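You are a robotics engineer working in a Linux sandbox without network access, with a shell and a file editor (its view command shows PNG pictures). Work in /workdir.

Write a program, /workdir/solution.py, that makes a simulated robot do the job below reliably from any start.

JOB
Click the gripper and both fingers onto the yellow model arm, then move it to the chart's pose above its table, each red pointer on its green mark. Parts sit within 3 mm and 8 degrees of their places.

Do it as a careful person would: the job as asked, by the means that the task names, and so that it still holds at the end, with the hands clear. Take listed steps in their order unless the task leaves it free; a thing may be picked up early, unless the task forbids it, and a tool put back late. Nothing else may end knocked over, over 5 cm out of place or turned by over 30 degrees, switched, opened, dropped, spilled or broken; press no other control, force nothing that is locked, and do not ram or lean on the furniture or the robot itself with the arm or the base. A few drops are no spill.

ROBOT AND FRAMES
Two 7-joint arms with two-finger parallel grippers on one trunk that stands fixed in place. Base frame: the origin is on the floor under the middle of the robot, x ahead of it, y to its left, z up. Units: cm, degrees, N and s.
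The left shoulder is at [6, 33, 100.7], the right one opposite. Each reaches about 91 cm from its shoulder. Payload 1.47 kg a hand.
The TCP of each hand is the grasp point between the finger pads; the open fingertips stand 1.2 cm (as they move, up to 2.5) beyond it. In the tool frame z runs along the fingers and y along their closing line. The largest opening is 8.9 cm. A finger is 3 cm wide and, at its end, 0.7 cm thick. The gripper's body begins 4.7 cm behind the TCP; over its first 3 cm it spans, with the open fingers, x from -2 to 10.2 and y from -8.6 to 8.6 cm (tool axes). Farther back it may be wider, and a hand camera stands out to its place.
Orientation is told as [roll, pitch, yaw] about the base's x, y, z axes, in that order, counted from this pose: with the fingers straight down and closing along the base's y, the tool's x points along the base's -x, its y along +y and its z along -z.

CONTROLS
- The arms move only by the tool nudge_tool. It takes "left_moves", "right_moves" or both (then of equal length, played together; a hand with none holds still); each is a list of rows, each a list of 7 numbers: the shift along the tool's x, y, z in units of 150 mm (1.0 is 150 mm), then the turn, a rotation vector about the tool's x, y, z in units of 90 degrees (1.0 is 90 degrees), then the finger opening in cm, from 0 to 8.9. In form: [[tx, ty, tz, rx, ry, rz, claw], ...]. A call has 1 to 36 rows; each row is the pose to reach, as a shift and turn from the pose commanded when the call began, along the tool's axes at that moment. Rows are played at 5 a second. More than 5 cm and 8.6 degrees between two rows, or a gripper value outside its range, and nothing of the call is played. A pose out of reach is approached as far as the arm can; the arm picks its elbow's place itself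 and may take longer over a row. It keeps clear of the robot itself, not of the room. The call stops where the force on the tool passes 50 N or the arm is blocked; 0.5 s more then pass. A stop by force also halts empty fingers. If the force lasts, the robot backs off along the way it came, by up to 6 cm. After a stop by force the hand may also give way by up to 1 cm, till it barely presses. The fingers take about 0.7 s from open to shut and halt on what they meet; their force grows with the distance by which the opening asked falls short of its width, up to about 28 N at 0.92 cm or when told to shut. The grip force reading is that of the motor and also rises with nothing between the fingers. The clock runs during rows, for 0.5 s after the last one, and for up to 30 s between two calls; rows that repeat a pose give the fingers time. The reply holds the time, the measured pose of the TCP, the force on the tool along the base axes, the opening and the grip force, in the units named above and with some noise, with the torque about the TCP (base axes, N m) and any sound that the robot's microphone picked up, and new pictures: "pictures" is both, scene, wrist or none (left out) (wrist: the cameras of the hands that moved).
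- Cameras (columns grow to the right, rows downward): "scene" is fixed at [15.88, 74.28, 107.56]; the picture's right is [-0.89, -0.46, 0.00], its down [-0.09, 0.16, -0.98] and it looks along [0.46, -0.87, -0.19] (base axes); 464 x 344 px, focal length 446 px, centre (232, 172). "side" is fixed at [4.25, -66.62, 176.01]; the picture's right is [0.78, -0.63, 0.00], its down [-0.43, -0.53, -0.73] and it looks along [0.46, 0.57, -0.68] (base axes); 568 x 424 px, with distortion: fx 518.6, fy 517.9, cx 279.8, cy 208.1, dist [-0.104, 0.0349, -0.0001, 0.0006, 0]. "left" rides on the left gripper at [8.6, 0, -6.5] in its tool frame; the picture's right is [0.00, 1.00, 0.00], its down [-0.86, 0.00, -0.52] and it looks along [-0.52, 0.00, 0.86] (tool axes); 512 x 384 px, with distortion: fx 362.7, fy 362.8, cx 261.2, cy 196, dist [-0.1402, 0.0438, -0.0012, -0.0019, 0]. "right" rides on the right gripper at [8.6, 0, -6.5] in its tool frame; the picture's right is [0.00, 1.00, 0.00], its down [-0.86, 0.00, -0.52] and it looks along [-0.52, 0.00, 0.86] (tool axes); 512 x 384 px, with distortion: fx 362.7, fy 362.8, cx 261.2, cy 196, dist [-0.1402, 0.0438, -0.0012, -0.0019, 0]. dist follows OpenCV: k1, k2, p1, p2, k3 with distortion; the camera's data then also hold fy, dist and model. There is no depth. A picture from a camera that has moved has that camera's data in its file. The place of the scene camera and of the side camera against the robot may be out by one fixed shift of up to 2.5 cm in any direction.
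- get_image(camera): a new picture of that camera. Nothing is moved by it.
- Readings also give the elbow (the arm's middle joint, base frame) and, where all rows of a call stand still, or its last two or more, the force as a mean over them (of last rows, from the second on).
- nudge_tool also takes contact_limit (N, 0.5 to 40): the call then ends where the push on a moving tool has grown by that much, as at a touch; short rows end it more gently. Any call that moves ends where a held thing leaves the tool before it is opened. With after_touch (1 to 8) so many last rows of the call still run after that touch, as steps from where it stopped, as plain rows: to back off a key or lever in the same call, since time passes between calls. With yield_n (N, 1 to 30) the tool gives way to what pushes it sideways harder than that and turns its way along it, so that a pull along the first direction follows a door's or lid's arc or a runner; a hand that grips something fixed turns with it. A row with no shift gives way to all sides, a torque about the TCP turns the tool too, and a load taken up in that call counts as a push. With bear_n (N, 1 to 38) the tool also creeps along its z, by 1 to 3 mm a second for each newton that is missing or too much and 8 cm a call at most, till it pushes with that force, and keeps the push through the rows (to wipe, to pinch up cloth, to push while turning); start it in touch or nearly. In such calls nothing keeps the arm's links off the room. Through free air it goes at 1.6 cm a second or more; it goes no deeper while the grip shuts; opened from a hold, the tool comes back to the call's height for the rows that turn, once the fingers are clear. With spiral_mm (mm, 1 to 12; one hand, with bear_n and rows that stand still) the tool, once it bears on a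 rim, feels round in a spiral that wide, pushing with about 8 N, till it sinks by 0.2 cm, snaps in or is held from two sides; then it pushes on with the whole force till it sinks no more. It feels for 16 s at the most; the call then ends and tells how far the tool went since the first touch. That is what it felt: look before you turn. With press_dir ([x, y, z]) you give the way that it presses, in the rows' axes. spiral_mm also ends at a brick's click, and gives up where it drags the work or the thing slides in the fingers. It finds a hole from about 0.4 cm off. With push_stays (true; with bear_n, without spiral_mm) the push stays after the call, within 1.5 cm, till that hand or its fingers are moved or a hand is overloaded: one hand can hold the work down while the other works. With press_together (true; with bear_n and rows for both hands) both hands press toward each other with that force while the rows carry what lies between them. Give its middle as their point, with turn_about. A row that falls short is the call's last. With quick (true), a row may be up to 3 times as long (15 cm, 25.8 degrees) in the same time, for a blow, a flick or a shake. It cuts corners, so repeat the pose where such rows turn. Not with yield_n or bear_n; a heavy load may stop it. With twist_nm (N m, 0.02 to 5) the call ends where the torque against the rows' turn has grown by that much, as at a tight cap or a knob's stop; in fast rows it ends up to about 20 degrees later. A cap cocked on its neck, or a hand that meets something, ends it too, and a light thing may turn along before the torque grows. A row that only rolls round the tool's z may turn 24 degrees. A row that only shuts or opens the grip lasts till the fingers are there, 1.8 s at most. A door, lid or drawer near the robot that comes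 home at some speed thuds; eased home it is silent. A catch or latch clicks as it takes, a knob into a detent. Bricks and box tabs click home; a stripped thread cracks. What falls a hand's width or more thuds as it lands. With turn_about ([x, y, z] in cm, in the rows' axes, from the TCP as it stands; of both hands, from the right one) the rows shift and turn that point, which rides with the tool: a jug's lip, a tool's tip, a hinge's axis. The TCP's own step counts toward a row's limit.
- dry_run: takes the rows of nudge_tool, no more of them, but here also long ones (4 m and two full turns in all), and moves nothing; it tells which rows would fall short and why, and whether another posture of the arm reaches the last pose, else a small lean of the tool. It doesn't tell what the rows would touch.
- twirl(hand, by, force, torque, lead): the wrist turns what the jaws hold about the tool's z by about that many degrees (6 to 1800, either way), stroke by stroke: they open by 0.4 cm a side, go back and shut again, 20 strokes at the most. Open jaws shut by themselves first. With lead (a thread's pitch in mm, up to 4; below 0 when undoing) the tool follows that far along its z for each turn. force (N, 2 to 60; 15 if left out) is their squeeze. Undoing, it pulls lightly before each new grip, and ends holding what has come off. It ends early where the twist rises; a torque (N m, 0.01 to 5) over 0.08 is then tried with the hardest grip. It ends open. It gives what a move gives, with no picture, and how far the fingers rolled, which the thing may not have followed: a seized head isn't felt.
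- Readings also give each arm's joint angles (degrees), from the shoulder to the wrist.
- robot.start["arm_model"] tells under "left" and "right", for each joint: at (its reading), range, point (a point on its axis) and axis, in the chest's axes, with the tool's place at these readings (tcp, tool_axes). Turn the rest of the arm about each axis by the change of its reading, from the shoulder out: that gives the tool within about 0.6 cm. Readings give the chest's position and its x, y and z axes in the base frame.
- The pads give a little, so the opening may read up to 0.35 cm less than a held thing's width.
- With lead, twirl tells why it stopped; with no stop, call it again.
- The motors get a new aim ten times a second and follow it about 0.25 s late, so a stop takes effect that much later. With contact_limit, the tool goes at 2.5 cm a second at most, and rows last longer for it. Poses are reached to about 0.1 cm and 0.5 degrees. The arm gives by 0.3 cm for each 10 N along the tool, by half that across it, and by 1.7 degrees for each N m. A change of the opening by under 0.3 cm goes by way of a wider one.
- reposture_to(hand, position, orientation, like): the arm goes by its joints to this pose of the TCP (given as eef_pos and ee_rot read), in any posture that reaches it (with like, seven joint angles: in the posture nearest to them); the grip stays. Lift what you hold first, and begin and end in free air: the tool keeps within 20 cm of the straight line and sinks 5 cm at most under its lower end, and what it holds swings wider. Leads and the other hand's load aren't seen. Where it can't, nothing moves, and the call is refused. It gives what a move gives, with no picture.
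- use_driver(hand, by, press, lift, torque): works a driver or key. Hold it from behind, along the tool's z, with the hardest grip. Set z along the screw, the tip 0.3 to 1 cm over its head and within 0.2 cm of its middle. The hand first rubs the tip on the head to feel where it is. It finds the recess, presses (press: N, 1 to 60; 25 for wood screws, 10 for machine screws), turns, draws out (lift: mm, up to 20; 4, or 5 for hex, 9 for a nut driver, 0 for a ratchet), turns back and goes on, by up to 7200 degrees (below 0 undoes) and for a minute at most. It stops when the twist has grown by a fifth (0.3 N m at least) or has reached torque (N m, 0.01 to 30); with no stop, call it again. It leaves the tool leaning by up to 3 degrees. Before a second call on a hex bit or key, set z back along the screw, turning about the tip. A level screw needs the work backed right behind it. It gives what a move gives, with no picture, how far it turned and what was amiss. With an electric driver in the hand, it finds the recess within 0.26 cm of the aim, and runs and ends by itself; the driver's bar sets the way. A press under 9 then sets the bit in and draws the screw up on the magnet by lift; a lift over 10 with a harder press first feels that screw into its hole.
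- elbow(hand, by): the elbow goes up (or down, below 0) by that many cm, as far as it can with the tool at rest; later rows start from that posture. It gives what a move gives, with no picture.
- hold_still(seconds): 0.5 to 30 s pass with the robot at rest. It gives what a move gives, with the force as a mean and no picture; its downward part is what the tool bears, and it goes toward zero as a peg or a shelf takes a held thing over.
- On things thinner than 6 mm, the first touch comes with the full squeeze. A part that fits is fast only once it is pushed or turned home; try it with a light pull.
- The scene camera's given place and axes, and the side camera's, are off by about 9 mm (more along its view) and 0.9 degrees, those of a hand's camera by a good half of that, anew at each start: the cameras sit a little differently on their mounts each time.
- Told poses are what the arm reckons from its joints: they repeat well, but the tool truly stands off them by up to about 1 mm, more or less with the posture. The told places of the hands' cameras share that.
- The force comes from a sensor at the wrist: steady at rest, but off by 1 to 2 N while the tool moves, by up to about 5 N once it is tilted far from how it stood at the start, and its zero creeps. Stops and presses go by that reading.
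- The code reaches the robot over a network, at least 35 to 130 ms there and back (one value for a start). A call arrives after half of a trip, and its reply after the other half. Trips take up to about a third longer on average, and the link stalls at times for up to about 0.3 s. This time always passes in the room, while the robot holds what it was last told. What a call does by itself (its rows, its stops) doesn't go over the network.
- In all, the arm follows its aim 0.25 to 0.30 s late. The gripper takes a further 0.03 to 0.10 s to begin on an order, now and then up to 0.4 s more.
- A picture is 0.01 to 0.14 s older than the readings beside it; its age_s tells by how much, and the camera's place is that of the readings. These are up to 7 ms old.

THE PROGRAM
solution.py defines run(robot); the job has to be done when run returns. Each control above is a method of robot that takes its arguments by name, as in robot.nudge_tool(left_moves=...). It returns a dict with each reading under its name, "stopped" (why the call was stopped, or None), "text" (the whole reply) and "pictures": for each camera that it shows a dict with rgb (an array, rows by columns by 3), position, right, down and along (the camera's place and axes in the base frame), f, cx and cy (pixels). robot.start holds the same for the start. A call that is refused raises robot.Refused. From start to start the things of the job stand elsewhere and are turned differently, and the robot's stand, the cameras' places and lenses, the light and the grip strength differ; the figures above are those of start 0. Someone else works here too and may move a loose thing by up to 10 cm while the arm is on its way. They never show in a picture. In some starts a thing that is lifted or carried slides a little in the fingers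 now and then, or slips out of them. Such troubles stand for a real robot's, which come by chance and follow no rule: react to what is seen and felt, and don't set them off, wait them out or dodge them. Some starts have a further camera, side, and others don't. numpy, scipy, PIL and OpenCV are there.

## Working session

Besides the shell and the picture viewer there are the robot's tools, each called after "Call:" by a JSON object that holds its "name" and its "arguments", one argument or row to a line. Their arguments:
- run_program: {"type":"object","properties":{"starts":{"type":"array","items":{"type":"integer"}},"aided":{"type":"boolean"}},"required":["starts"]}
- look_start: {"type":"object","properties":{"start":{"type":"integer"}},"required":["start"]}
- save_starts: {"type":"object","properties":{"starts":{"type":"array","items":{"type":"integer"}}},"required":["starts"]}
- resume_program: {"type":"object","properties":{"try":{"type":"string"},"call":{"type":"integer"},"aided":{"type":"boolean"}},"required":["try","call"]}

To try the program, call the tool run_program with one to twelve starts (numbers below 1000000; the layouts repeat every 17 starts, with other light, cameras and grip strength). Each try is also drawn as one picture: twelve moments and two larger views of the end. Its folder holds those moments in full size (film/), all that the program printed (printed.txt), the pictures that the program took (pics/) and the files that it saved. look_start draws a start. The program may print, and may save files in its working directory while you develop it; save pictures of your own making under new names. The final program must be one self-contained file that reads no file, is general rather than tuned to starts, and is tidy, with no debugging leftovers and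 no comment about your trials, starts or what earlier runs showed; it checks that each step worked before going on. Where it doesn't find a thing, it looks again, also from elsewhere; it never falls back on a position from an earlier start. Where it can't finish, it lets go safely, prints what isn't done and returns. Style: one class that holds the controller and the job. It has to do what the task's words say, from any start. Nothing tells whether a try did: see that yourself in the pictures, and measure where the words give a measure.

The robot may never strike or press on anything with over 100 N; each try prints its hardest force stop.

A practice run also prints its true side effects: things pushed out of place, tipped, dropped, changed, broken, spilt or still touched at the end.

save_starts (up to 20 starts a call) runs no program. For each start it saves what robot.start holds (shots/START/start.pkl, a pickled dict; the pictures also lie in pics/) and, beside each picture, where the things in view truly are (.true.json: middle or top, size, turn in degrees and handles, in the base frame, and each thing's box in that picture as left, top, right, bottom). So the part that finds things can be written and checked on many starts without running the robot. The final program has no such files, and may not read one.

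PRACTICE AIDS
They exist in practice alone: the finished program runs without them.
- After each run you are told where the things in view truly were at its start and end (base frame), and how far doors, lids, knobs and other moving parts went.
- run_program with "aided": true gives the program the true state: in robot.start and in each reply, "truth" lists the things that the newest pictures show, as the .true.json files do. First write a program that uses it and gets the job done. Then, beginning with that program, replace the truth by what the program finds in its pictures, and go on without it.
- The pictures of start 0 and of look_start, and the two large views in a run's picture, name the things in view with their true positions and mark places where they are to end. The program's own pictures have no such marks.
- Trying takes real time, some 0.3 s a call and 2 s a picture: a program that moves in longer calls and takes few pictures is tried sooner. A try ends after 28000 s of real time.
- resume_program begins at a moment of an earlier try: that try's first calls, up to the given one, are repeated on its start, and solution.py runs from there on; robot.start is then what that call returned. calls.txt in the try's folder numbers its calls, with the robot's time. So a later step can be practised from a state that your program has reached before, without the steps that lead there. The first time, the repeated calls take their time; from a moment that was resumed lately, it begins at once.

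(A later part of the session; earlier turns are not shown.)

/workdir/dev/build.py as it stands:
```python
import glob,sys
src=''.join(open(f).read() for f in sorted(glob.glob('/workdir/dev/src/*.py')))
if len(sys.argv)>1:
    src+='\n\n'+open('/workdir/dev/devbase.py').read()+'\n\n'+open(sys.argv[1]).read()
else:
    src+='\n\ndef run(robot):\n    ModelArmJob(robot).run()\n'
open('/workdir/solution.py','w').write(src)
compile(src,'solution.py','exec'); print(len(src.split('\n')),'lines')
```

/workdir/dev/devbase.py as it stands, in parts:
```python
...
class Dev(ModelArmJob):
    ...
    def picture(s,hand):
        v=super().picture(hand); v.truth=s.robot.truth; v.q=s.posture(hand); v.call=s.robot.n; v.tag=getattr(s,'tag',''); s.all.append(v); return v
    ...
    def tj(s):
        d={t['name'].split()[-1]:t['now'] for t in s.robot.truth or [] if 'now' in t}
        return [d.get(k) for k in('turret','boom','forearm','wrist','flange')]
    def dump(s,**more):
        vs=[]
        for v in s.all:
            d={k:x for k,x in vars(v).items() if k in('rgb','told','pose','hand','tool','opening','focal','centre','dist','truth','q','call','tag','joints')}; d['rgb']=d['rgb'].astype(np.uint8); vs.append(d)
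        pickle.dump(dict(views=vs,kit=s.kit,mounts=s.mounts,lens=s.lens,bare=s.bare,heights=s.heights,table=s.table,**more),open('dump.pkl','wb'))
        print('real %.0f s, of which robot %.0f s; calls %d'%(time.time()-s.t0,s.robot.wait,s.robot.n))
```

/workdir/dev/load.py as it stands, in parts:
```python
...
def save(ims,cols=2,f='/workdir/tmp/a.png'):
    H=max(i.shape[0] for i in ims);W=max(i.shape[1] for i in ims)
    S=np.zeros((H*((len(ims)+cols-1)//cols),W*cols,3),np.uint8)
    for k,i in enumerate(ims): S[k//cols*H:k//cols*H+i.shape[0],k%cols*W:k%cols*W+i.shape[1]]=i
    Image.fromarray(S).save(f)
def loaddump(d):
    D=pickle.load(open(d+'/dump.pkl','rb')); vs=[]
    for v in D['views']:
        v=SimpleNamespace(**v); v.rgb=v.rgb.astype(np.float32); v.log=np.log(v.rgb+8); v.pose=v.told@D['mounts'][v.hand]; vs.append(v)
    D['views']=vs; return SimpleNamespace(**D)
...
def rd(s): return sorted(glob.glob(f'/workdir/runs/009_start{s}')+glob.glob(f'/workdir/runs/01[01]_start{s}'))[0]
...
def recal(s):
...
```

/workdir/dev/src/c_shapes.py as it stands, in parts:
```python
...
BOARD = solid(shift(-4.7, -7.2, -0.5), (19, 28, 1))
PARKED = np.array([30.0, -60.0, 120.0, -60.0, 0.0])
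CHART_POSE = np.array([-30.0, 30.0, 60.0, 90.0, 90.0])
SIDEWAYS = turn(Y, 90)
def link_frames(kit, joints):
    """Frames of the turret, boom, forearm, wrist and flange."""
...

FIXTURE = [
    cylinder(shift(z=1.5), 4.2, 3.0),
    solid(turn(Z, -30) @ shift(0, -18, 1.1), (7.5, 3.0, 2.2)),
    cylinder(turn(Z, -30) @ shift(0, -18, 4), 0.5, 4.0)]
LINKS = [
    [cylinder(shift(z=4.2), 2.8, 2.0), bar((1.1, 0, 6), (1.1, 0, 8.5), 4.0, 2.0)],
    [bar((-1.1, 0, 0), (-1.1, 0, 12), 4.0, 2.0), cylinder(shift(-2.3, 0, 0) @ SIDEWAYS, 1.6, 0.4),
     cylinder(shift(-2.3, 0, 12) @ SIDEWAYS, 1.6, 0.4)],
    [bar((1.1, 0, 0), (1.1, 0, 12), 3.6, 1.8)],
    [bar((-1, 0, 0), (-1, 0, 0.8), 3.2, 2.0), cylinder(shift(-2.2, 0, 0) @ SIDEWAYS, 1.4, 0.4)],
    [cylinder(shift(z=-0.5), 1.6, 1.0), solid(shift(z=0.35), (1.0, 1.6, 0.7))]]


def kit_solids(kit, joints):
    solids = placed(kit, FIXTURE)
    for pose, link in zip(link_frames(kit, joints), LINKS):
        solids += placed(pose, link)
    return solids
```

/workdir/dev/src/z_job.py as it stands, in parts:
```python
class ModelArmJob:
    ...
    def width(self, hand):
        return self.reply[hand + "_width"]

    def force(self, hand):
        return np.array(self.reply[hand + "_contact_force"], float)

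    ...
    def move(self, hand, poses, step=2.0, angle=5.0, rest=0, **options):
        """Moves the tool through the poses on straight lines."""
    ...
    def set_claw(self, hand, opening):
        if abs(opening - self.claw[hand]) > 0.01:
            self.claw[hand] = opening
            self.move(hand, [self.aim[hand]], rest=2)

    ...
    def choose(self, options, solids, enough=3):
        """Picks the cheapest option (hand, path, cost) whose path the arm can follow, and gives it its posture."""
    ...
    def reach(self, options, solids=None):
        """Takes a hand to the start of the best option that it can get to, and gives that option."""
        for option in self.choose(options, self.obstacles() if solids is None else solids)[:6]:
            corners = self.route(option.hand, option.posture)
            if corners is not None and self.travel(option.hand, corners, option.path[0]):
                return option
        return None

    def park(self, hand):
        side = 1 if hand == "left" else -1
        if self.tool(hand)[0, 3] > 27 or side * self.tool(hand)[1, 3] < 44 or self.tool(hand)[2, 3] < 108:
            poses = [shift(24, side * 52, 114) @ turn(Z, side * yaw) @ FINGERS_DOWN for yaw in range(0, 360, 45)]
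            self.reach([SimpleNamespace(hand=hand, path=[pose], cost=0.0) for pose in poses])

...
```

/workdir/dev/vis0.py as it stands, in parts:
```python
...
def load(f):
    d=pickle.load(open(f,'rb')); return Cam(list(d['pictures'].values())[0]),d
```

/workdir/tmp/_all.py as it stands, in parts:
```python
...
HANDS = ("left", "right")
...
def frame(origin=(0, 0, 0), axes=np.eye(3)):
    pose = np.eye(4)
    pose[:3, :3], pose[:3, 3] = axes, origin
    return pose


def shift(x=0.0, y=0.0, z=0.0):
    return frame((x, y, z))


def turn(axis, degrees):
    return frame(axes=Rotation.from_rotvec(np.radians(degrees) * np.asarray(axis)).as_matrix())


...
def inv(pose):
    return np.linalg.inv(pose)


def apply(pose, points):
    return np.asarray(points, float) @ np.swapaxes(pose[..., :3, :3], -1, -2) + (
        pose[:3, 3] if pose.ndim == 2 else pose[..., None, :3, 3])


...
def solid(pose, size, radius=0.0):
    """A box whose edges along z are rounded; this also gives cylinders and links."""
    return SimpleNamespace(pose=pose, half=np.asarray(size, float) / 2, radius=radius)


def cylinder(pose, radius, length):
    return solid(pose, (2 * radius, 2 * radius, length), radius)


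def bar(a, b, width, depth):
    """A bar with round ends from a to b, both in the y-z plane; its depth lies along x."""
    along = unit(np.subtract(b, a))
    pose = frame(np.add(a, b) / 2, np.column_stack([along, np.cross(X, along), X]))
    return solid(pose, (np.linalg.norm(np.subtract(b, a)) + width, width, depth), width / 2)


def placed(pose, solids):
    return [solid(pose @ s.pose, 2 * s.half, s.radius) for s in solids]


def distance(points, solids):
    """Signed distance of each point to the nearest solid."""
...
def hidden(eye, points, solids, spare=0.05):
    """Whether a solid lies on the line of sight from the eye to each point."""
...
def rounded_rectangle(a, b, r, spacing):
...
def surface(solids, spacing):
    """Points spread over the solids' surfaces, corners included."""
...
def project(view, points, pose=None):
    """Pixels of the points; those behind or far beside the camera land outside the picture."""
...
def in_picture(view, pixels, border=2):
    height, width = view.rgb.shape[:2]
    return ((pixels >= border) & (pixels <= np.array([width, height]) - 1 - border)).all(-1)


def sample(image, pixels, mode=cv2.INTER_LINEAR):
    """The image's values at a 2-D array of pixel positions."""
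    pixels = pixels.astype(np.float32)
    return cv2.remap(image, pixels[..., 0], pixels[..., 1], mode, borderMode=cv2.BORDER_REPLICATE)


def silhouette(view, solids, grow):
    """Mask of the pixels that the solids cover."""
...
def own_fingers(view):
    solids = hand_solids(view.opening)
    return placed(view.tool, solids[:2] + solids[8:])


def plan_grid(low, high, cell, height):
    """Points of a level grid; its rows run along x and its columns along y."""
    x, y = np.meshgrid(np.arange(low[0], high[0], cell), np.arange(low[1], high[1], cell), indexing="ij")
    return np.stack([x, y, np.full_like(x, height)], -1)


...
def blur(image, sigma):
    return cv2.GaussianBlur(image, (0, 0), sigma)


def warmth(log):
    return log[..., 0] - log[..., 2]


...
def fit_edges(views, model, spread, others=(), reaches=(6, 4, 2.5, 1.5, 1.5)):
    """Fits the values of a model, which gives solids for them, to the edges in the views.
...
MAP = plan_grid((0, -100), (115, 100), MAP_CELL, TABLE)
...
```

View /workdir/tmp/a.png

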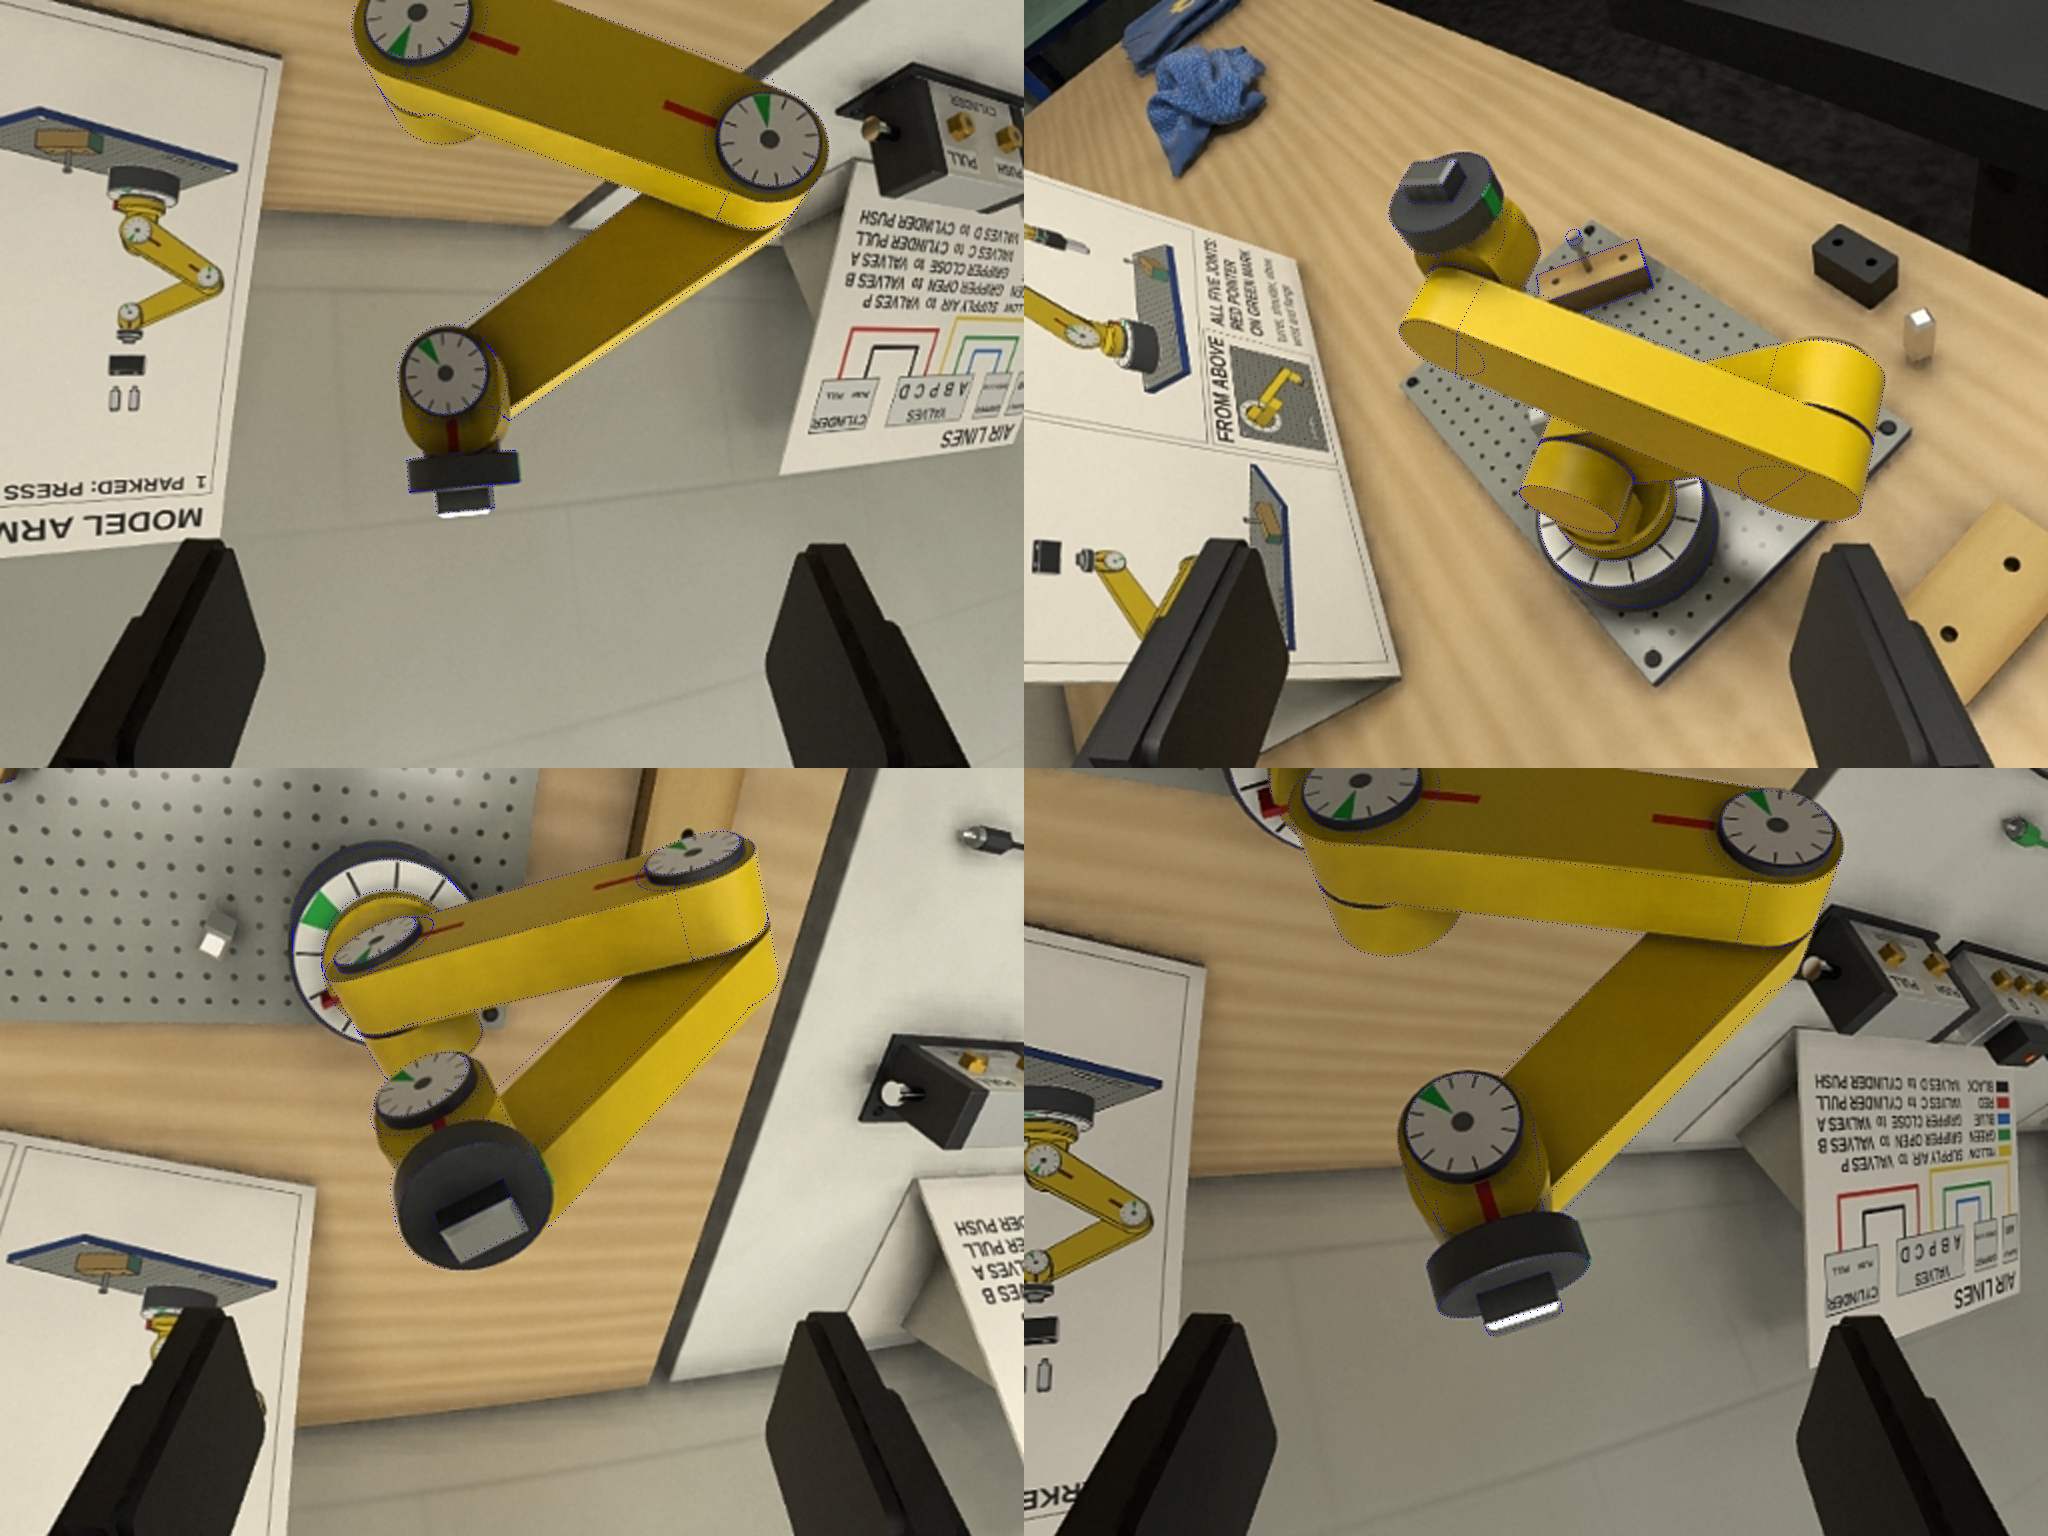

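```bash
cd /workdir/dev; python3 - <<'E'
p='src/c_shapes.py'; s=open(p).read()
old=s[s.index("FIXTURE = ["):s.index("def kit_solids")]
new='''FIXTURE = [
    cylinder(shift(z=1.7), 4.3, 3.4),
    solid(turn(Z, -30) @ shift(-1, -18, 1.05), (7.4, 2.8, 2.1)),
    cylinder(turn(Z, -30) @ shift(-1, -18, 3.8), 0.45, 3.6)]
LINKS = [
    [cylinder(shift(z=4.2), 3.05, 1.4), solid(shift(1.45, 0, 6.5), (2.3, 4.0, 4.0)),
     cylinder(shift(1.45, 0, 8.5) @ SIDEWAYS, 2.3, 2.3)],
    [bar((-1, 0, -0.2), (-1, 0, 11.8), 4.2, 2.4), cylinder(shift(-2.35, 0, 0) @ SIDEWAYS, 1.7, 0.3),
     cylinder(shift(-2.35, 0, 12) @ SIDEWAYS, 1.5, 0.3)],
    [bar((1.35, 0, -0.23), (1.35, 0, 11.77), 3.35, 2.2), cylinder(shift(-2.35, 0, 12) @ SIDEWAYS, 1.2, 0.3)],
    [cylinder(shift(-1, 0, 0) @ SIDEWAYS, 1.5, 2.4), cylinder(shift(-1, 0, 1.7), 1.15, 1.4)],
    [cylinder(shift(z=-0.5), 1.7, 1.0), solid(shift(z=0.35), (0.95, 1.64, 0.7))]]


'''
open(p,'w').write(s.replace(old,new))
E
cat >> devbase.py <<'E'
    def restore(s,d):
        D=pickle.load(open('/workdir/runs/'+d+'/dump.pkl','rb'))
        for k in('kit','mounts','lens','bare','heights','table'): setattr(s,k,D[k])
        return D
E
cat > e8.py <<'E'
def run(robot):
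    if 'arm_model' not in robot.start:
        S=pickle.load(open('/workdir/shots/6/start.pkl','rb')); robot.start['arm_model']=S['arm_model']
        for h in HANDS: robot.start['pictures'].setdefault(h,S['pictures'][h])
    j=Dev(robot); j.restore('012_start6')
    try:
        j.park('left')
        def tool(J,G): return link_frames(j.kit,J)[3]@G
        seq=[(3,-30),(1,-30),(2,90),(0,0)]
        opts=[]
        for side in(-1,1):
            G=frame((-2.47,0,0),np.column_stack([-side*Z,side*Y,X]))
            path=[tool(PARKED,G)@shift(z=-6)]+[tool(PARKED+(CHART_POSE-PARKED)*t,G) for t in np.linspace(0,1,10)]
            opts+=[SimpleNamespace(hand=h,path=path,cost=0.0,G=G) for h in HANDS]
        print([(o.hand,o.total,o.posture,o.G[2,0]) for o in j.choose(opts,placed(j.kit,[BOARD]),9)])
        o=j.reach(opts,placed(j.kit,[BOARD])); h=o.hand
        j.set_claw(h,5.5); j.move(h,[o.path[1]],step=1); j.picture(h); j.set_claw(h,0); print('width',j.width(h),j.force(h)); j.picture(h)
        J=PARKED.copy()
        for k,to in seq:
            for a in np.linspace(J[k],to,7)[1:]:
                J[k]=a; j.move(h,[tool(J,o.G)],rest=1)
                F=j.force(h); T=np.array(j.reply[h+'_ft_torque']); fr=link_frames(j.kit,J)[k]
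                ax=fr[:3,2] if k==0 else fr[:3,0]
                print(k,a,j.tj(),'F',F,'T',T,'joint torque %.2f'%((T+np.cross(j.tool(h)[:3,3]-fr[:3,3],F)/100)@ax))
        j.picture(h)
        j.move(h,[tool(J+(CHART_POSE-J)*t,o.G) for t in np.linspace(0,1,30)],step=1,rest=2); print(j.tj(),j.force(h),j.reply[h+'_ft_torque'])
        j.picture(h); j.set_claw(h,5.5); print(j.tj()); j.move(h,[j.aim[h]@shift(z=-10)]); j.picture(h); print(j.tj())
    finally: j.dump()
E
python3 build.py e8.py; tail -3 ../runs/012_start6/calls.txt | cut -c1-200
```

```text
1042 lines
85 106.7 s reposture_to
86 107.6 s nudge_tool
87 107.7 s get_image
```

Call:
{"name": "run_program", "arguments": {
  "starts": [6],
  "aided": true
}}

```text
start 6: the program ran to its end; ended at 63 s after 40 calls; force stops 0; side effects: none; picture: runs/013_start6/film.png
truly, at the start (base frame, cm): model gripper middle [35.5, 2.7, 75.2], turned -94.0 degrees; model finger middle [38.0, 9.2, 75.9], turned -27.0 degrees; model finger middle [56.0, -2.5, 76.9], turned 153.0 degrees; model arm flange middle [55.5, 4.7, 98.5], turned to 0.0 degrees (shut -30.0, open 150.0); model arm wrist middle [55.5, 4.7, 96.2], turned to -60.0 degrees (shut -90.0, open 120.0); model forearm middle [54.1, 10.6, 92.2], turned to 120.0 degrees (shut 0.0, open 120.0); model arm boom middle [53.1, 8.9, 86.3], turned to -60.0 degrees (shut -60.0, open 60.0); model arm turret middle [56.8, 5.4, 81.9], turned to 30.0 degrees (shut -120.0, open 120.0); parts block middle [47.7, 20.0, 74.9], turned -90.0 degrees; red hose plug middle [36.4, 40.3, 74.7], turned -7.0 degrees
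truly, at the end (base frame, cm): model gripper middle [35.5, 2.7, 75.2], turned -94.0 degrees; model finger middle [38.0, 9.2, 75.9], turned -27.0 degrees; model finger middle [56.0, -2.5, 76.9], turned 153.0 degrees; model arm wrist middle [46.6, -9.8, 93.2], turned to 89.7 degrees (shut -90.0, open 120.0); model arm flange middle [46.6, -9.8, 90.9], turned to -0.0 degrees (shut -30.0, open 150.0); model forearm middle [51.4, -4.9, 93.9], turned to 60.5 degrees (shut 0.0, open 120.0); model arm boom middle [54.2, 3.3, 88.3], turned to 29.6 degrees (shut -60.0, open 60.0); model arm turret middle [56.8, 5.0, 81.9], turned to -29.9 degrees (shut -120.0, open 120.0); parts block middle [47.7, 20.0, 74.9], turned -90.0 degrees; model arm chart middle [75.8, -20.8, 87.3], turned -104.0 degrees
truly, parts that move: model arm flange turns from -30 (shut) to 150 (open) degrees: 0 at the start, 0 to 0 on the way, -0 at the end; model arm wrist turns from -90 (shut) to 120 (open) degrees: -60 at the start, -60 to 89.7 on the way, 89.7 at the end; model forearm turns from 0 (shut) to 120 (open) degrees: 120 at the start, 60.5 to 120 on the way, 60.5 at the end; model arm boom turns from -60 (shut) to 60 (open) degrees: -60 at the start, -60 to 29.6 on the way, 29.6 at the end; model arm turret turns from -120 (shut) to 120 (open) degrees: 30 at the start, -29.9 to 30.7 on the way, -29.9 at the end
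9, 120.0, -40.0, 0.0] F [-0.7 -0.3  0. ] T [ 0.03 -0.24  0.18] joint torque -0.09
3 -35.0 [30.0, -59.9, 120.0, -34.7, -0.0] F [-2.5  1.2  1.1] T [0.01 0.   0.06] joint torque 0.01
   [15 nudge_tool] ['heard: click']
3 -30.0 [30.1, -59.9, 120.0, -30.0, -0.0] F [-2.6  1.3  1.1] T [-0.1   0.04 -0.02] joint torque -0.07
1 -55.0 [30.6, -56.2, 120.0, -28.6, -0.0] F [-5.5  4.2  1.1] T [-0.12  0.09  0.17] joint torque -0.83
1 -50.0 [30.5, -50.4, 120.0, -29.5, -0.0] F [-1.3  2.   0.7] T [-0.02 -0.14  0.15] joint torque -0.38
1 -45.0 [30.5, -45.2, 120.0, -29.7, -0.0] F [-3.3  1.4  2.5] T [-0.08  0.05  0.18] joint torque -0.45
1 -40.0 [30.7, -40.3, 120.0, -29.4, 0.0] F [-3.5  1.8  2.2] T [ 0.02 -0.03  0.17] joint torque -0.46
1 -35.0 [30.4, -34.7, 120.0, -30.3, 0.0] F [0.4 1.4 0.9] T [-0.06  0.19 -0.11] joint torque -0.11
   [21 nudge_tool] ['heard: click']
1 -30.0 [30.4, -29.7, 120.0, -30.1, 0.0] F [-1.1  1.9  2.7] T [-0.04  0.   -0.06] joint torque -0.42
2 115.0 [30.2, -29.7, 115.0, -30.2, 0.0] F [-0.4  0.7 -0.2] T [-0.05 -0.06  0.  ] joint torque -0.06
2 110.0 [30.2, -29.7, 109.7, -29.7, 0.0] F [ 0.   0.6 -2.6] T [-0.09 -0.08  0.11] joint torque 0.18
2 105.0 [30.2, -29.7, 105.1, -30.1, -0.0] F [ 0.5 -0.4 -3. ] T [-0.19  0.14  0.12] joint torque 0.27
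2 100.0 [30.1, -29.7, 99.9, -30.1, -0.0] F [-0.5  0.5 -2.8] T [-0.17  0.24 -0.01] joint torque 0.26
2 95.0 [30.2, -29.7, 94.5, -29.7, -0.0] F [-0.7  0.7 -2.5] T [-0.24  0.19 -0.06] joint torque 0.11
   [27 nudge_tool] ['heard: click']
2 90.0 [30.2, -29.7, 89.8, -30.0, -0.0] F [ 0.  -0.3 -3.7] T [-0.04 -0.06  0.08] joint torque 0.33
0 25.0 [25.5, -29.9, 89.6, -29.7, 0.0] F [ 1.6  0.  -3.6] T [ 0.01 -0.2   0.18] joint torque 0.26
0 20.0 [20.4, -29.7, 89.6, -29.9, -0.0] F [ 0.4 -0.2 -3.4] T [ 0.   -0.19  0.07] joint torque 0.09
0 15.0 [15.6, -29.7, 89.6, -29.9, -0.0] F [ 0.4 -0.5 -0.8] T [ 0.    0.19 -0.05] joint torque -0.02
0 10.0 [10.6, -29.8, 89.5, -29.7, 0.0] F [ 1.3  0.5 -3. ] T [0.01 0.17 0.07] joint torque 0.12
0 5.0 [5.2, -29.6, 89.5, -29.8, 0.0] F [-1.5  0.8 -4.2] T [ 0.02  0.04 -0.02] joint torque -0.11
   [33 nudge_tool] ['heard: click']
0 0.0 [0.3, -29.7, 89.4, -29.5, 0.0] F [ 0.2  0.1 -1.3] T [-0.02  0.21  0.11] joint torque 0.12
   [35 nudge_tool] ['heard: click, click, click']
   [36 nudge_tool] ['heard: click, click, click, click']
[-29.8, 29.6, 60.8, 89.5, -0.0] [ 1.9 -0.6  0.7] [-0.01, -0.02, -0.43]
[-29.9, 29.6, 60.5, 89.7, -0.0]
[-29.9, 29.6, 60.5, 89.7, -0.0]
real 48 s, of which robot 45 s; calls 40
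```

```bash
cd /workdir/dev; cat >> src/c_shapes.py <<'E'


# Each loose thing: its solids, the turns that leave it looking the same, and the ways in which it can rest.
GRIPPER = SimpleNamespace(name="gripper", solids=[solid(shift(z=1.25), (2.6, 4.8, 2.5), 0.3)], symmetry=2,
                          rests=[np.eye(4), turn(Y, 180), turn(Y, 90), turn(X, 90)])
FINGER = SimpleNamespace(name="finger", solids=[solid(shift(z=1.42), (1.2, 1.2, 2.84)), cylinder(shift(z=-0.4), 0.3, 0.8),
                                                solid(shift(z=2.92), (0.82, 0.82, 0.16))], symmetry=4,
                         rests=[np.eye(4), turn(X, 90), turn(X, 180)])
STAND = SimpleNamespace(name="parts block", solids=[solid(shift(z=0.9), (4.8, 9.0, 1.8))], symmetry=2, rests=[np.eye(4)])
FINGER_SEATS = [shift(0, side * 1.3, 2.5) for side in (-1, 1)]


def resting(kind, rest):
    """The thing's pose when it rests that way with its body over the origin, and its body's size then."""
    body = rest @ kind.solids[0].pose
    lowest = min(s.pose[2, 3] - np.abs(s.pose[2, :3]) @ s.half for s in placed(rest, kind.solids))
    return shift(-body[0, 3], -body[1, 3], -lowest) @ rest, 2 * np.abs(body[:3, :3]) @ kind.solids[0].half
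E
cat > src/g_find.py <<'E'


# ---------------------------------------------------------------------------- finding loose things

SEARCH_CELL = 0.14


def edge_field(views, grid):
    """The mean direction of the edges that the views show on a level grid, as doubled angles."""
    total, count = np.zeros(grid.shape[:2], np.complex64), np.zeros(grid.shape[:2], np.float32)
    size = grid.shape[1::-1]
    coarse = cv2.resize(grid, (size[0] // 6, size[1] // 6), interpolation=cv2.INTER_LINEAR)
    for view in views:
        pixels = cv2.resize(project(view, coarse).astype(np.float32), size, interpolation=cv2.INTER_LINEAR)
        valid = in_picture(view, pixels, 3) & (sample(view.covered, pixels, cv2.INTER_NEAREST) == 0)
        image = blur(sample(view.log, pixels), 0.6)
        along_x, along_y = (cv2.Sobel(image, cv2.CV_32F, *order, scale=0.25) for order in ((0, 1), (1, 0)))
        doubled = (along_x ** 2 - along_y ** 2).sum(2) + 2j * (along_x * along_y).sum(2)
        total += valid * doubled / (abs(doubled) + 0.03)
        count += valid
    return total / (count + 1)


def rectangles(field, size, turns):
    """For each cell, how well a rectangle of that size fits there at best, and at which of the turns."""
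    reach = int(np.hypot(*size) / 2 / SEARCH_CELL) + 3
    rim, normals = rounded_rectangle(size[0] / 2, size[1] / 2, 0.0, 0.05)
    scores = []
    for yaw in turns:
        cells = (apply(turn(Z, yaw), rim)[:, :2] / SEARCH_CELL).round().astype(int) + reach
        kernel = np.zeros((2 * reach + 1,) * 2, np.float32)
        np.add.at(kernel, tuple(cells.T), (normals[:, 0] ** 2 - normals[:, 1] ** 2) / len(rim))
        scores.append(cv2.filter2D((field * np.complex64(np.exp(-2j * np.radians(yaw)))).real, -1, kernel))
    return np.max(scores, 0), np.asarray(turns)[np.argmax(scores, 0)]


def guesses(views, kind, rest, low, high, level, count):
    """The likeliest poses of a thing that rests that way on a level between two corners."""
    pose, size = resting(kind, rest)
    grid = plan_grid(np.subtract(low[:2], size.max()), np.add(high[:2], size.max()), SEARCH_CELL,
                     level + (pose @ kind.solids[0].pose)[2, 3] + size[2] / 2)
    turns = np.arange(0, 90 if abs(size[0] - size[1]) < 0.2 else 180, 15 if size[:2].max() < 3 else 6)
    score, yaw = rectangles(edge_field(views, grid), size[:2], turns)
    peaks = (score == cv2.dilate(score, np.ones((13, 13), np.uint8))) & (score > 0.1)
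    peaks &= ((grid[..., :2] >= low[:2]) & (grid[..., :2] <= high[:2])).all(2)
    best = np.argsort(-score[peaks])[:count]
    return [(merit, shift(x, y, level) @ turn(Z, angle) @ pose)
            for merit, (x, y, _), angle in zip(score[peaks][best], grid[peaks][best], yaw[peaks][best])]
E
cat > /workdir/tmp/v7.py <<'E'
import sys,time; sys.path.insert(0,'/workdir/dev')
from load import *
for s in map(int,sys.argv[1:]):
    D=recal(s); K=D.kit
    for v in D.views: v.covered=silhouette(v,own_fingers(v)+kit_solids(K,PARKED)[3:],2)
    T=[t for t in D.views[-1].truth]
    T+= [t for v in D.views for t in v.truth if t['name']=='parts block'][:1]
    t0=time.time()
    for kind,rest,nm in ((GRIPPER,0,'model gripper'),(FINGER,0,'model finger'),(FINGER,1,'model finger'),(STAND,0,'parts block')):
        G=guesses(D.views,kind,kind.rests[rest],K[:3,3]+[-30,-48,0],K[:3,3]+[20,26,0],K[2,3]-1,4)+guesses(D.views,kind,kind.rests[rest],K[:3,3]+[-14.2,-21.2,0],K[:3,3]+[4.8,6.8,0],K[2,3],3)
        G.sort(key=lambda g:-g[0]); o=[]
        for m,p in G[:5]:
            c=(p@kind.solids[0].pose)[:3,3]; d=min(np.linalg.norm(c-t['centre']) for t in T if t['name']==nm)
            o.append('%.2f%s'%(m,'*' if d<0.6 else '(%d,%d,%d)'%tuple((c-K[:3,3]).round())))
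        print(s,kind.name[:4],rest,*o,end=' | ')
    print('%.1fs'%(time.time()-t0))
E
python3 /workdir/tmp/v7.py 0 1 2 3 4 5 6 7 8 > /workdir/tmp/o1 & python3 /workdir/tmp/v7.py 9 10 11 12 13 14 15 16 > /workdir/tmp/o2; wait; cat /workdir/tmp/o1 /workdir/tmp/o2 | sed 's/([-0-9,]*)//g'
```

```text
0 grip 0 0.65* 0.39 0.32 0.30 0.26 | 0 fing 0 0.49* 0.48 0.37* 0.36 0.26 | 0 fing 1 0.43 0.40 0.36 0.35 0.24 | 0 part 0 0.53* 0.33 0.30 0.23 0.22 | 2.4s
1 grip 0 0.66* 0.40 0.34 0.32 0.30 | 1 fing 0 0.49* 0.48* 0.47 0.42 0.22 | 1 fing 1 0.45 0.44 0.38 0.33 0.24 | 1 part 0 0.56* 0.30 0.29 0.22 0.21 | 2.4s
2 grip 0 0.63* 0.36 0.32 0.30 0.26 | 2 fing 0 0.53* 0.47* 0.46 0.33 0.25 | 2 fing 1 0.43 0.40 0.38 0.30 0.27 | 2 part 0 0.54* 0.29 0.27 0.24 0.22 | 2.4s
3 grip 0 0.57* 0.42 0.38 0.29 0.25 | 3 fing 0 0.49* 0.43 0.40 0.40* 0.24 | 3 fing 1 0.45 0.44 0.40 0.36 0.22 | 3 part 0 0.52* 0.28 0.23 0.23 0.20 | 2.3s
4 grip 0 0.62* 0.43 0.37 0.31 0.27 | 4 fing 0 0.47 0.47* 0.35 0.34* 0.22 | 4 fing 1 0.43 0.43 0.37 0.32 0.28 | 4 part 0 0.51* 0.29 0.27 0.21 0.21 | 2.3s
5 grip 0 0.66* 0.36 0.32 0.30 0.28 | 5 fing 0 0.45* 0.45 0.42* 0.41 0.37 | 5 fing 1 0.46 0.45 0.41 0.34 0.24 | 5 part 0 0.55* 0.29 0.26 0.26 0.23 | 2.3s
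6 grip 0 0.68* 0.39 0.33 0.32 0.28 | 6 fing 0 0.48 0.47* 0.44* 0.43 0.22 | 6 fing 1 0.47 0.45 0.41 0.37 0.25 | 6 part 0 0.55* 0.33 0.29 0.24 0.23 | 2.3s
7 grip 0 0.61* 0.38 0.34 0.32 0.28 | 7 fing 0 0.46 0.45* 0.44* 0.38 0.25 | 7 fing 1 0.46 0.44 0.39 0.34 0.23 | 7 part 0 0.54* 0.32 0.28 0.26 0.21 | 2.4s
8 grip 0 0.55* 0.39 0.33 0.32 0.26 | 8 fing 0 0.46 0.45* 0.40 0.24 0.21 | 8 fing 1 0.46 0.45 0.41 0.34 0.24 | 8 part 0 0.53* 0.31 0.29 0.23 0.23 | 2.3s
9 grip 0 0.53* 0.39 0.32 0.32 0.27 | 9 fing 0 0.43 0.42* 0.41* 0.40 0.34 | 9 fing 1 0.44 0.44 0.37 0.34 0.26 | 9 part 0 0.54* 0.30 0.29 0.23 0.21 | 2.4s
10 grip 0 0.64* 0.40 0.33 0.32 0.28 | 10 fing 0 0.47 0.41 0.38* 0.38* 0.24 | 10 fing 1 0.43 0.42 0.37 0.33 0.30 | 10 part 0 0.50* 0.31 0.28 0.22 0.22 | 2.3s
11 grip 0 0.62* 0.40 0.37 0.28 0.24 | 11 fing 0 0.45* 0.44 0.43 0.41* 0.30 | 11 fing 1 0.44 0.43 0.37 0.32 0.26 | 11 part 0 0.53* 0.30 0.29 0.23 0.20 | 2.4s
12 grip 0 0.69* 0.40 0.34 0.32 0.31 | 12 fing 0 0.45 0.41 0.37 0.33* 0.33* | 12 fing 1 0.43 0.42 0.37 0.36 0.24 | 12 part 0 0.55* 0.30 0.28 0.22 0.21 | 2.3s
13 grip 0 0.65* 0.41 0.35 0.31 0.29 | 13 fing 0 0.45 0.43* 0.42* 0.36 0.20 | 13 fing 1 0.43 0.43 0.36 0.33 0.26 | 13 part 0 0.54* 0.30 0.30 0.22 0.20 | 2.2s
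14 grip 0 0.60* 0.39 0.32 0.32 0.25 | 14 fing 0 0.51* 0.47 0.45* 0.35 0.25 | 14 fing 1 0.47 0.47 0.40 0.36 0.24 | 14 part 0 0.56* 0.35 0.29 0.24 0.22 | 2.4s
15 grip 0 0.65* 0.37 0.32 0.31 0.28 | 15 fing 0 0.47* 0.45 0.41 0.40* 0.35 | 15 fing 1 0.42 0.40 0.39 0.37 0.24 | 15 part 0 0.51* 0.29 0.27 0.23 0.21 | 2.3s
16 grip 0 0.67* 0.40 0.34 0.32 0.31 | 16 fing 0 0.48* 0.47 0.42 0.23 0.23 | 16 fing 1 0.58* 0.49 0.48 0.44 0.24 | 16 part 0 0.49* 0.35 0.26 0.25 0.21 | 2.4s
```

```bash
cd /workdir/dev; cat >> src/g_find.py <<'E'


def refine(views, kind, pose, others, spread=(0.4, 0.4, 0.08, 10), reaches=(3, 2, 1.5)):
    """Slides and turns a resting thing till it fits the views; gives its pose and how much of it is seen to fit."""
    centre = shift(*(pose @ kind.solids[0].pose)[:3, 3])

    def moved(v):
        return centre @ shift(*v[:3]) @ turn(Z, v[3]) @ inv(centre) @ pose

    values, shares = fit_edges(views, lambda v: placed(moved(v), kind.solids), spread, others, reaches)
    seen = shares[np.isfinite(shares)]
    return moved(values), seen.sum() / (len(seen) + 0.3)


def face_colours(views, solids, others):
    """For each view that shows the solids, their median log colour in it."""
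    points = apply(solids[0].pose, (np.indices((3, 3, 3)).reshape(3, -1).T - 1) * solids[0].half * 0.6)
    colours = []
    for view in views:
        pixels = project(view, points)
        seen = in_picture(view, pixels) & ~hidden(view.pose[:3, 3], points, others + own_fingers(view))
        if seen.sum() > 8:
            colours.append(np.median(sample(view.log, pixels[seen][None])[0], axis=0))
    return np.reshape(colours, (-1, 3))
E
cat > /workdir/tmp/v7.py <<'E'
import sys,time; sys.path.insert(0,'/workdir/dev')
from load import *
for s in map(int,sys.argv[1:]):
    D=recal(s); K=D.kit; known=kit_solids(K,PARKED)
    for v in D.views: v.covered=silhouette(v,own_fingers(v)+known[3:],2)
    T=[t for t in D.views[-1].truth]
    T+= [t for v in D.views for t in v.truth if t['name']=='parts block'][:1]
    t0=time.time(); print(s,end=' ')
    for kind,rest,nm in ((GRIPPER,0,'model gripper'),(STAND,0,'parts block'),(FINGER,0,'model finger'),(FINGER,1,'model finger')):
        G=guesses(D.views,kind,kind.rests[rest],K[:3,3]+[-30,-48,0],K[:3,3]+[20,26,0],K[2,3]-1,12)+guesses(D.views,kind,kind.rests[rest],K[:3,3]+[-14.2,-21.2,0],K[:3,3]+[4.8,6.8,0],K[2,3],8)
        G=[g for g in G if distance(surface(placed(g[1],kind.solids[:1]),0.6),known+placed(K,[BOARD])).min()>-0.3]
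        G.sort(key=lambda g:-g[0]); o=[]; best=None
        for m,p in G[:2 if kind is not FINGER else 4]:
            if kind is FINGER and rest==0: p,sh=max((refine(D.views,kind,p@turn(Z,a),known) for a in(0,30,60)),key=lambda r:r[1])
            else: p,sh=refine(D.views,kind,p,known)
            c=(p@kind.solids[0].pose)[:3,3]; t=min((t for t in T if t['name']==nm),key=lambda t:np.linalg.norm(c-t['centre'])); d=np.linalg.norm(c-t['centre'])
            C=np.median(face_colours(D.views,placed(p,kind.solids),known),axis=0)
            yaw=np.degrees(np.arctan2(p[1,0],p[0,0])); e=(yaw-t['yaw']+45)%90-45
            if d<0.6: o.append('*%.2f/%.2f[%.2f,%.0f] b%.1f w%.1f'%(m,sh,np.linalg.norm((c-t['centre'])[:2]),e,C.mean(),warmth(C)))
            elif sh>0.3: o.append('%.2f/%.2f w%.1f'%(m,sh,warmth(C))+'(%d,%d)'%tuple((c-K[:3,3]).round()[:2]))
            best=p if best is None else best
        if kind is not FINGER: known=known+placed(best,kind.solids)
        print(*o,end=' | ')
    print('%.1fs'%(time.time()-t0))
E
python3 /workdir/tmp/v7.py 0 1 2 3 4 5 6 7 8 > /workdir/tmp/o1 2>&1 & python3 /workdir/tmp/v7.py 9 10 11 12 13 14 15 16 > /workdir/tmp/o2 2>&1; wait; cat /workdir/tmp/o1 /workdir/tmp/o2
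```

```text
0 *0.65/0.77[0.07,0] b4.4 w-0.0 0.22/0.33 w0.1(10,-17) | *0.53/0.72[0.04,-0] b5.0 w0.6 0.33/0.46 w0.1(11,-20) | *0.49/0.48[0.05,-1] b5.0 w0.2 *0.37/0.41[0.05,-1] b4.8 w0.4 0.17/0.41 w0.1(8,-28) | 0.35/0.32 w0.2(9,-19) 0.35/0.33 w0.2(9,-18) | 4.0s
1 *0.66/0.80[0.06,1] b3.7 w0.1 0.30/0.35 w0.1(-27,-4) | *0.56/0.73[0.03,0] b4.8 w0.6 | *0.49/0.53[0.03,-1] b4.5 w0.1 *0.48/0.47[0.04,2] b4.8 w0.2 | 0.33/0.38 w0.2(4,25) 0.33/0.35 w0.2(3,25) 0.32/0.37 w0.2(8,25) 0.32/0.42 w0.4(0,25) | 3.8s
2 *0.63/0.66[0.05,0] b4.2 w-0.0 | *0.54/0.71[0.06,0] b4.9 w0.5 | *0.53/0.48[0.09,0] b4.8 w0.0 *0.47/0.49[0.09,1] b4.9 w0.2 0.22/0.42 w0.1(11,-46) 0.20/0.36 w0.1(6,-42) | 0.30/0.43 w0.1(-8,25) | 3.7s
3 *0.57/0.72[0.09,0] b3.8 w0.1 | *0.52/0.71[0.10,0] b4.9 w0.6 | *0.49/0.50[0.12,-0] b4.7 w0.1 *0.40/0.47[0.11,-0] b4.8 w0.3 0.19/0.44 w0.7(18,-29) | 0.36/0.39 w0.1(12,-31) 0.32/0.31 w0.2(-11,25) 0.31/0.37 w0.1(8,25) 0.30/0.37 w0.2(5,25) | 3.7s
4 *0.62/0.71[0.21,0] b3.9 w0.1 0.27/0.52 w0.1(-28,-18) | *0.51/0.65[0.09,-0] b4.9 w0.6 | *0.47/0.44[0.13,1] b4.7 w0.0 *0.34/0.37[0.05,0] b4.6 w0.4 | 0.32/0.33 w0.1(14,-27) 0.31/0.31 w0.2(8,25) 0.31/0.32 w0.1(14,-30) | 4.1s
5 *0.66/0.74[0.08,-0] b4.2 w0.0 | *0.55/0.73[0.07,0] b4.9 w0.5 | *0.45/0.54[0.12,-1] b4.9 w0.3 *0.42/0.52[0.07,0] b4.9 w0.3 | 0.34/0.32 w0.1(-2,25) 0.34/0.36 w0.1(-5,25) 0.34/0.42 w0.1(2,25) | 3.8s
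6 *0.68/0.81[0.02,0] b4.1 w0.1 | *0.55/0.75[0.05,0] b4.9 w0.6 0.33/0.52 w0.1(13,-25) | *0.47/0.55[0.05,-1] b4.5 w0.2 *0.44/0.58[0.06,-0] b4.6 w0.4 0.21/0.54 w0.1(8,-36) | 0.37/0.30 w0.2(-8,25) 0.35/0.31 w0.2(-9,25) 0.34/0.35 w0.5(11,-20) | 3.8s
7 *0.61/0.77[0.06,-0] b4.0 w0.1 0.28/0.40 w0.1(16,-20) | *0.54/0.74[0.03,-0] b4.8 w0.6 0.32/0.42 w0.1(17,-17) | *0.45/0.50[0.04,-2] b4.7 w0.3 *0.44/0.54[0.00,-0] b4.7 w0.3 0.20/0.33 w0.1(14,-34) | 0.34/0.44 w0.1(16,-13) 0.32/0.42 w0.2(0,25) 0.30/0.36 w0.1(3,25) | 3.9s
8 *0.55/0.80[0.04,-0] b4.2 w0.0 0.23/0.31 w0.2(7,-29) | *0.53/0.75[0.08,0] b4.9 w0.6 0.31/0.49 w0.1(11,-21) | *0.45/0.54[0.05,-1] b4.7 w0.0 *0.39/0.58[0.10,-0] b4.8 w0.1 0.19/0.43 w0.1(8,-31) | 0.34/0.31 w0.1(8,-23) 0.33/0.43 w0.1(10,-18) 0.30/0.31 w0.1(5,25) | 3.9s
9 *0.53/0.77[0.13,0] b3.7 w0.3 | *0.54/0.64[0.09,0] b4.9 w0.7 0.30/0.47 w0.2(10,-26) | *0.42/0.45[0.02,4] b4.8 w0.5 *0.41/0.51[0.04,0] b4.8 w0.4 0.20/0.50 w0.2(9,-41) 0.19/0.47 w0.2(7,-43) | 0.33/0.42 w0.2(9,-23) | 4.0s
10 *0.64/0.68[0.21,-0] b3.8 w0.0 0.23/0.30 w0.2(14,-25) | *0.50/0.66[0.08,-0] b4.8 w0.6 0.31/0.43 w0.1(15,-22) | *0.38/0.57[0.12,1] b4.5 w0.4 *0.38/0.45[0.07,-3] b4.7 w0.1 0.24/0.35 w0.1(13,-39) 0.21/0.39 w0.1(13,-38) | 0.32/0.34 w0.1(13,-22) 0.31/0.37 w0.1(-7,25) | 4.0s
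11 *0.62/0.77[0.03,-0] b4.2 w0.0 0.24/0.38 w0.1(14,-19) | *0.53/0.67[0.06,-0] b4.9 w0.5 0.30/0.43 w0.1(15,-15) | *0.45/0.45[0.13,-2] b5.0 w0.2 *0.41/0.47[0.07,-3] b4.7 w0.4 0.23/0.58 w0.1(20,-27) | 0.32/0.30 w0.1(12,-18) 0.32/0.34 w0.1(-7,25) 0.32/0.36 w0.1(-8,25) 0.30/0.46 w0.1(-11,25) | 3.8s
12 *0.69/0.85[0.13,0] b4.0 w0.0 0.31/0.34 w0.3(-3,-24) | *0.55/0.74[0.01,0] b5.1 w0.6 0.30/0.50 w-0.0(12,-20) | *0.33/0.49[0.01,-1] b4.9 w0.5 *0.33/0.43[0.06,1] b4.9 w0.5 0.20/0.43 w-0.0(18,-29) 0.19/0.48 w0.1(18,-32) | 0.36/0.49 w-0.0(12,-16) 0.32/0.32 w-0.0(9,-21) 0.32/0.33 w-0.0(10,-17) 0.31/0.30 w-0.0(9,-22) | 3.8s
13 *0.65/0.75[0.18,-0] b3.7 w0.2 | *0.54/0.65[0.05,0] b4.8 w0.7 0.30/0.51 w0.3(10,-32) | *0.43/0.44[0.05,-1] b4.8 w0.3 *0.42/0.44[0.16,5] b4.6 w0.1 0.18/0.49 w0.2(14,-45) | 0.33/0.30 w0.2(8,-28) 0.33/0.31 w0.3(-7,25) | 3.8s
14 *0.60/0.77[0.01,-0] b3.9 w0.0 | *0.56/0.71[0.01,0] b4.5 w0.6 0.35/0.45 w0.1(11,-27) | *0.51/0.47[0.09,-1] b4.6 w0.1 *0.45/0.48[0.07,0] b4.7 w0.3 0.25/0.52 w0.1(14,-43) 0.21/0.48 w0.1(13,-47) | 0.36/0.33 w0.2(-4,25) | 3.9s
15 *0.65/0.71[0.01,0] b4.1 w0.1 | *0.51/0.64[0.10,0] b4.8 w0.6 0.29/0.48 w0.2(15,-23) | *0.47/0.50[0.06,-0] b4.7 w0.4 *0.40/0.46[0.12,1] b4.6 w0.5 0.21/0.52 w0.1(16,-37) 0.20/0.38 w0.1(16,-23) | 0.39/0.52 w0.2(-27,-23) 0.37/0.43 w0.2(5,25) 0.34/0.44 w0.1(14,-20) | 3.8s
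16 *0.67/0.82[0.07,0] b3.9 w-0.0 | *0.49/0.72[0.08,-0] b4.9 w0.6 0.35/0.53 w0.1(17,-11) | *0.48/0.53[0.03,-0] b4.6 w0.0 0.23/0.48 w0.1(16,-22) 0.23/0.57 w0.1(20,-23) 0.22/0.39 w0.1(16,-29) | *0.58/0.64[0.37,-0] b5.0 w0.1 0.37/0.37 w0.4(15,-7) 0.37/0.33 w0.3(15,-9) 0.36/0.35 w0.4(15,-15) | 3.9s
```

```bash
cd /workdir/dev; cat > /workdir/tmp/v8.py <<'E'
import sys,time; sys.path.insert(0,'/workdir/dev')
from load import *
ims=[]
for s in (0,1,3,4,9,10,12,13):
    D=loaddump(rd(s)); K=D.kit
    im=np.stack([D.heights*9,D.bare*120+D.heights*3,D.heights*3],-1).clip(0,255).astype(np.uint8)
    im[distance(MAP,placed(K,[BOARD]))<0.01]=(128,128,128)
    for t in D.views[-1].truth:
        if t['name'] in('model finger','model gripper','parts block'): im[int(round(t['centre'][0])),int(round(t['centre'][1]+100))]=(255,255,255)
        if 'chart' in t['name']:
            for a in np.linspace(-21,21,40):
                p=np.array(t['centre'][:2])+a*np.array([np.cos(np.radians(t['yaw'])),np.sin(np.radians(t['yaw']))]); im[int(p[0]),int(p[1]+100)]=(0,0,255)
    ims.append(cv2.resize(im[::-1,::-1][:,25:175],None,fx=3,fy=3,interpolation=cv2.INTER_NEAREST))
save(ims,4)
E
python3 /workdir/tmp/v8.py
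```

```text
(no output)
```

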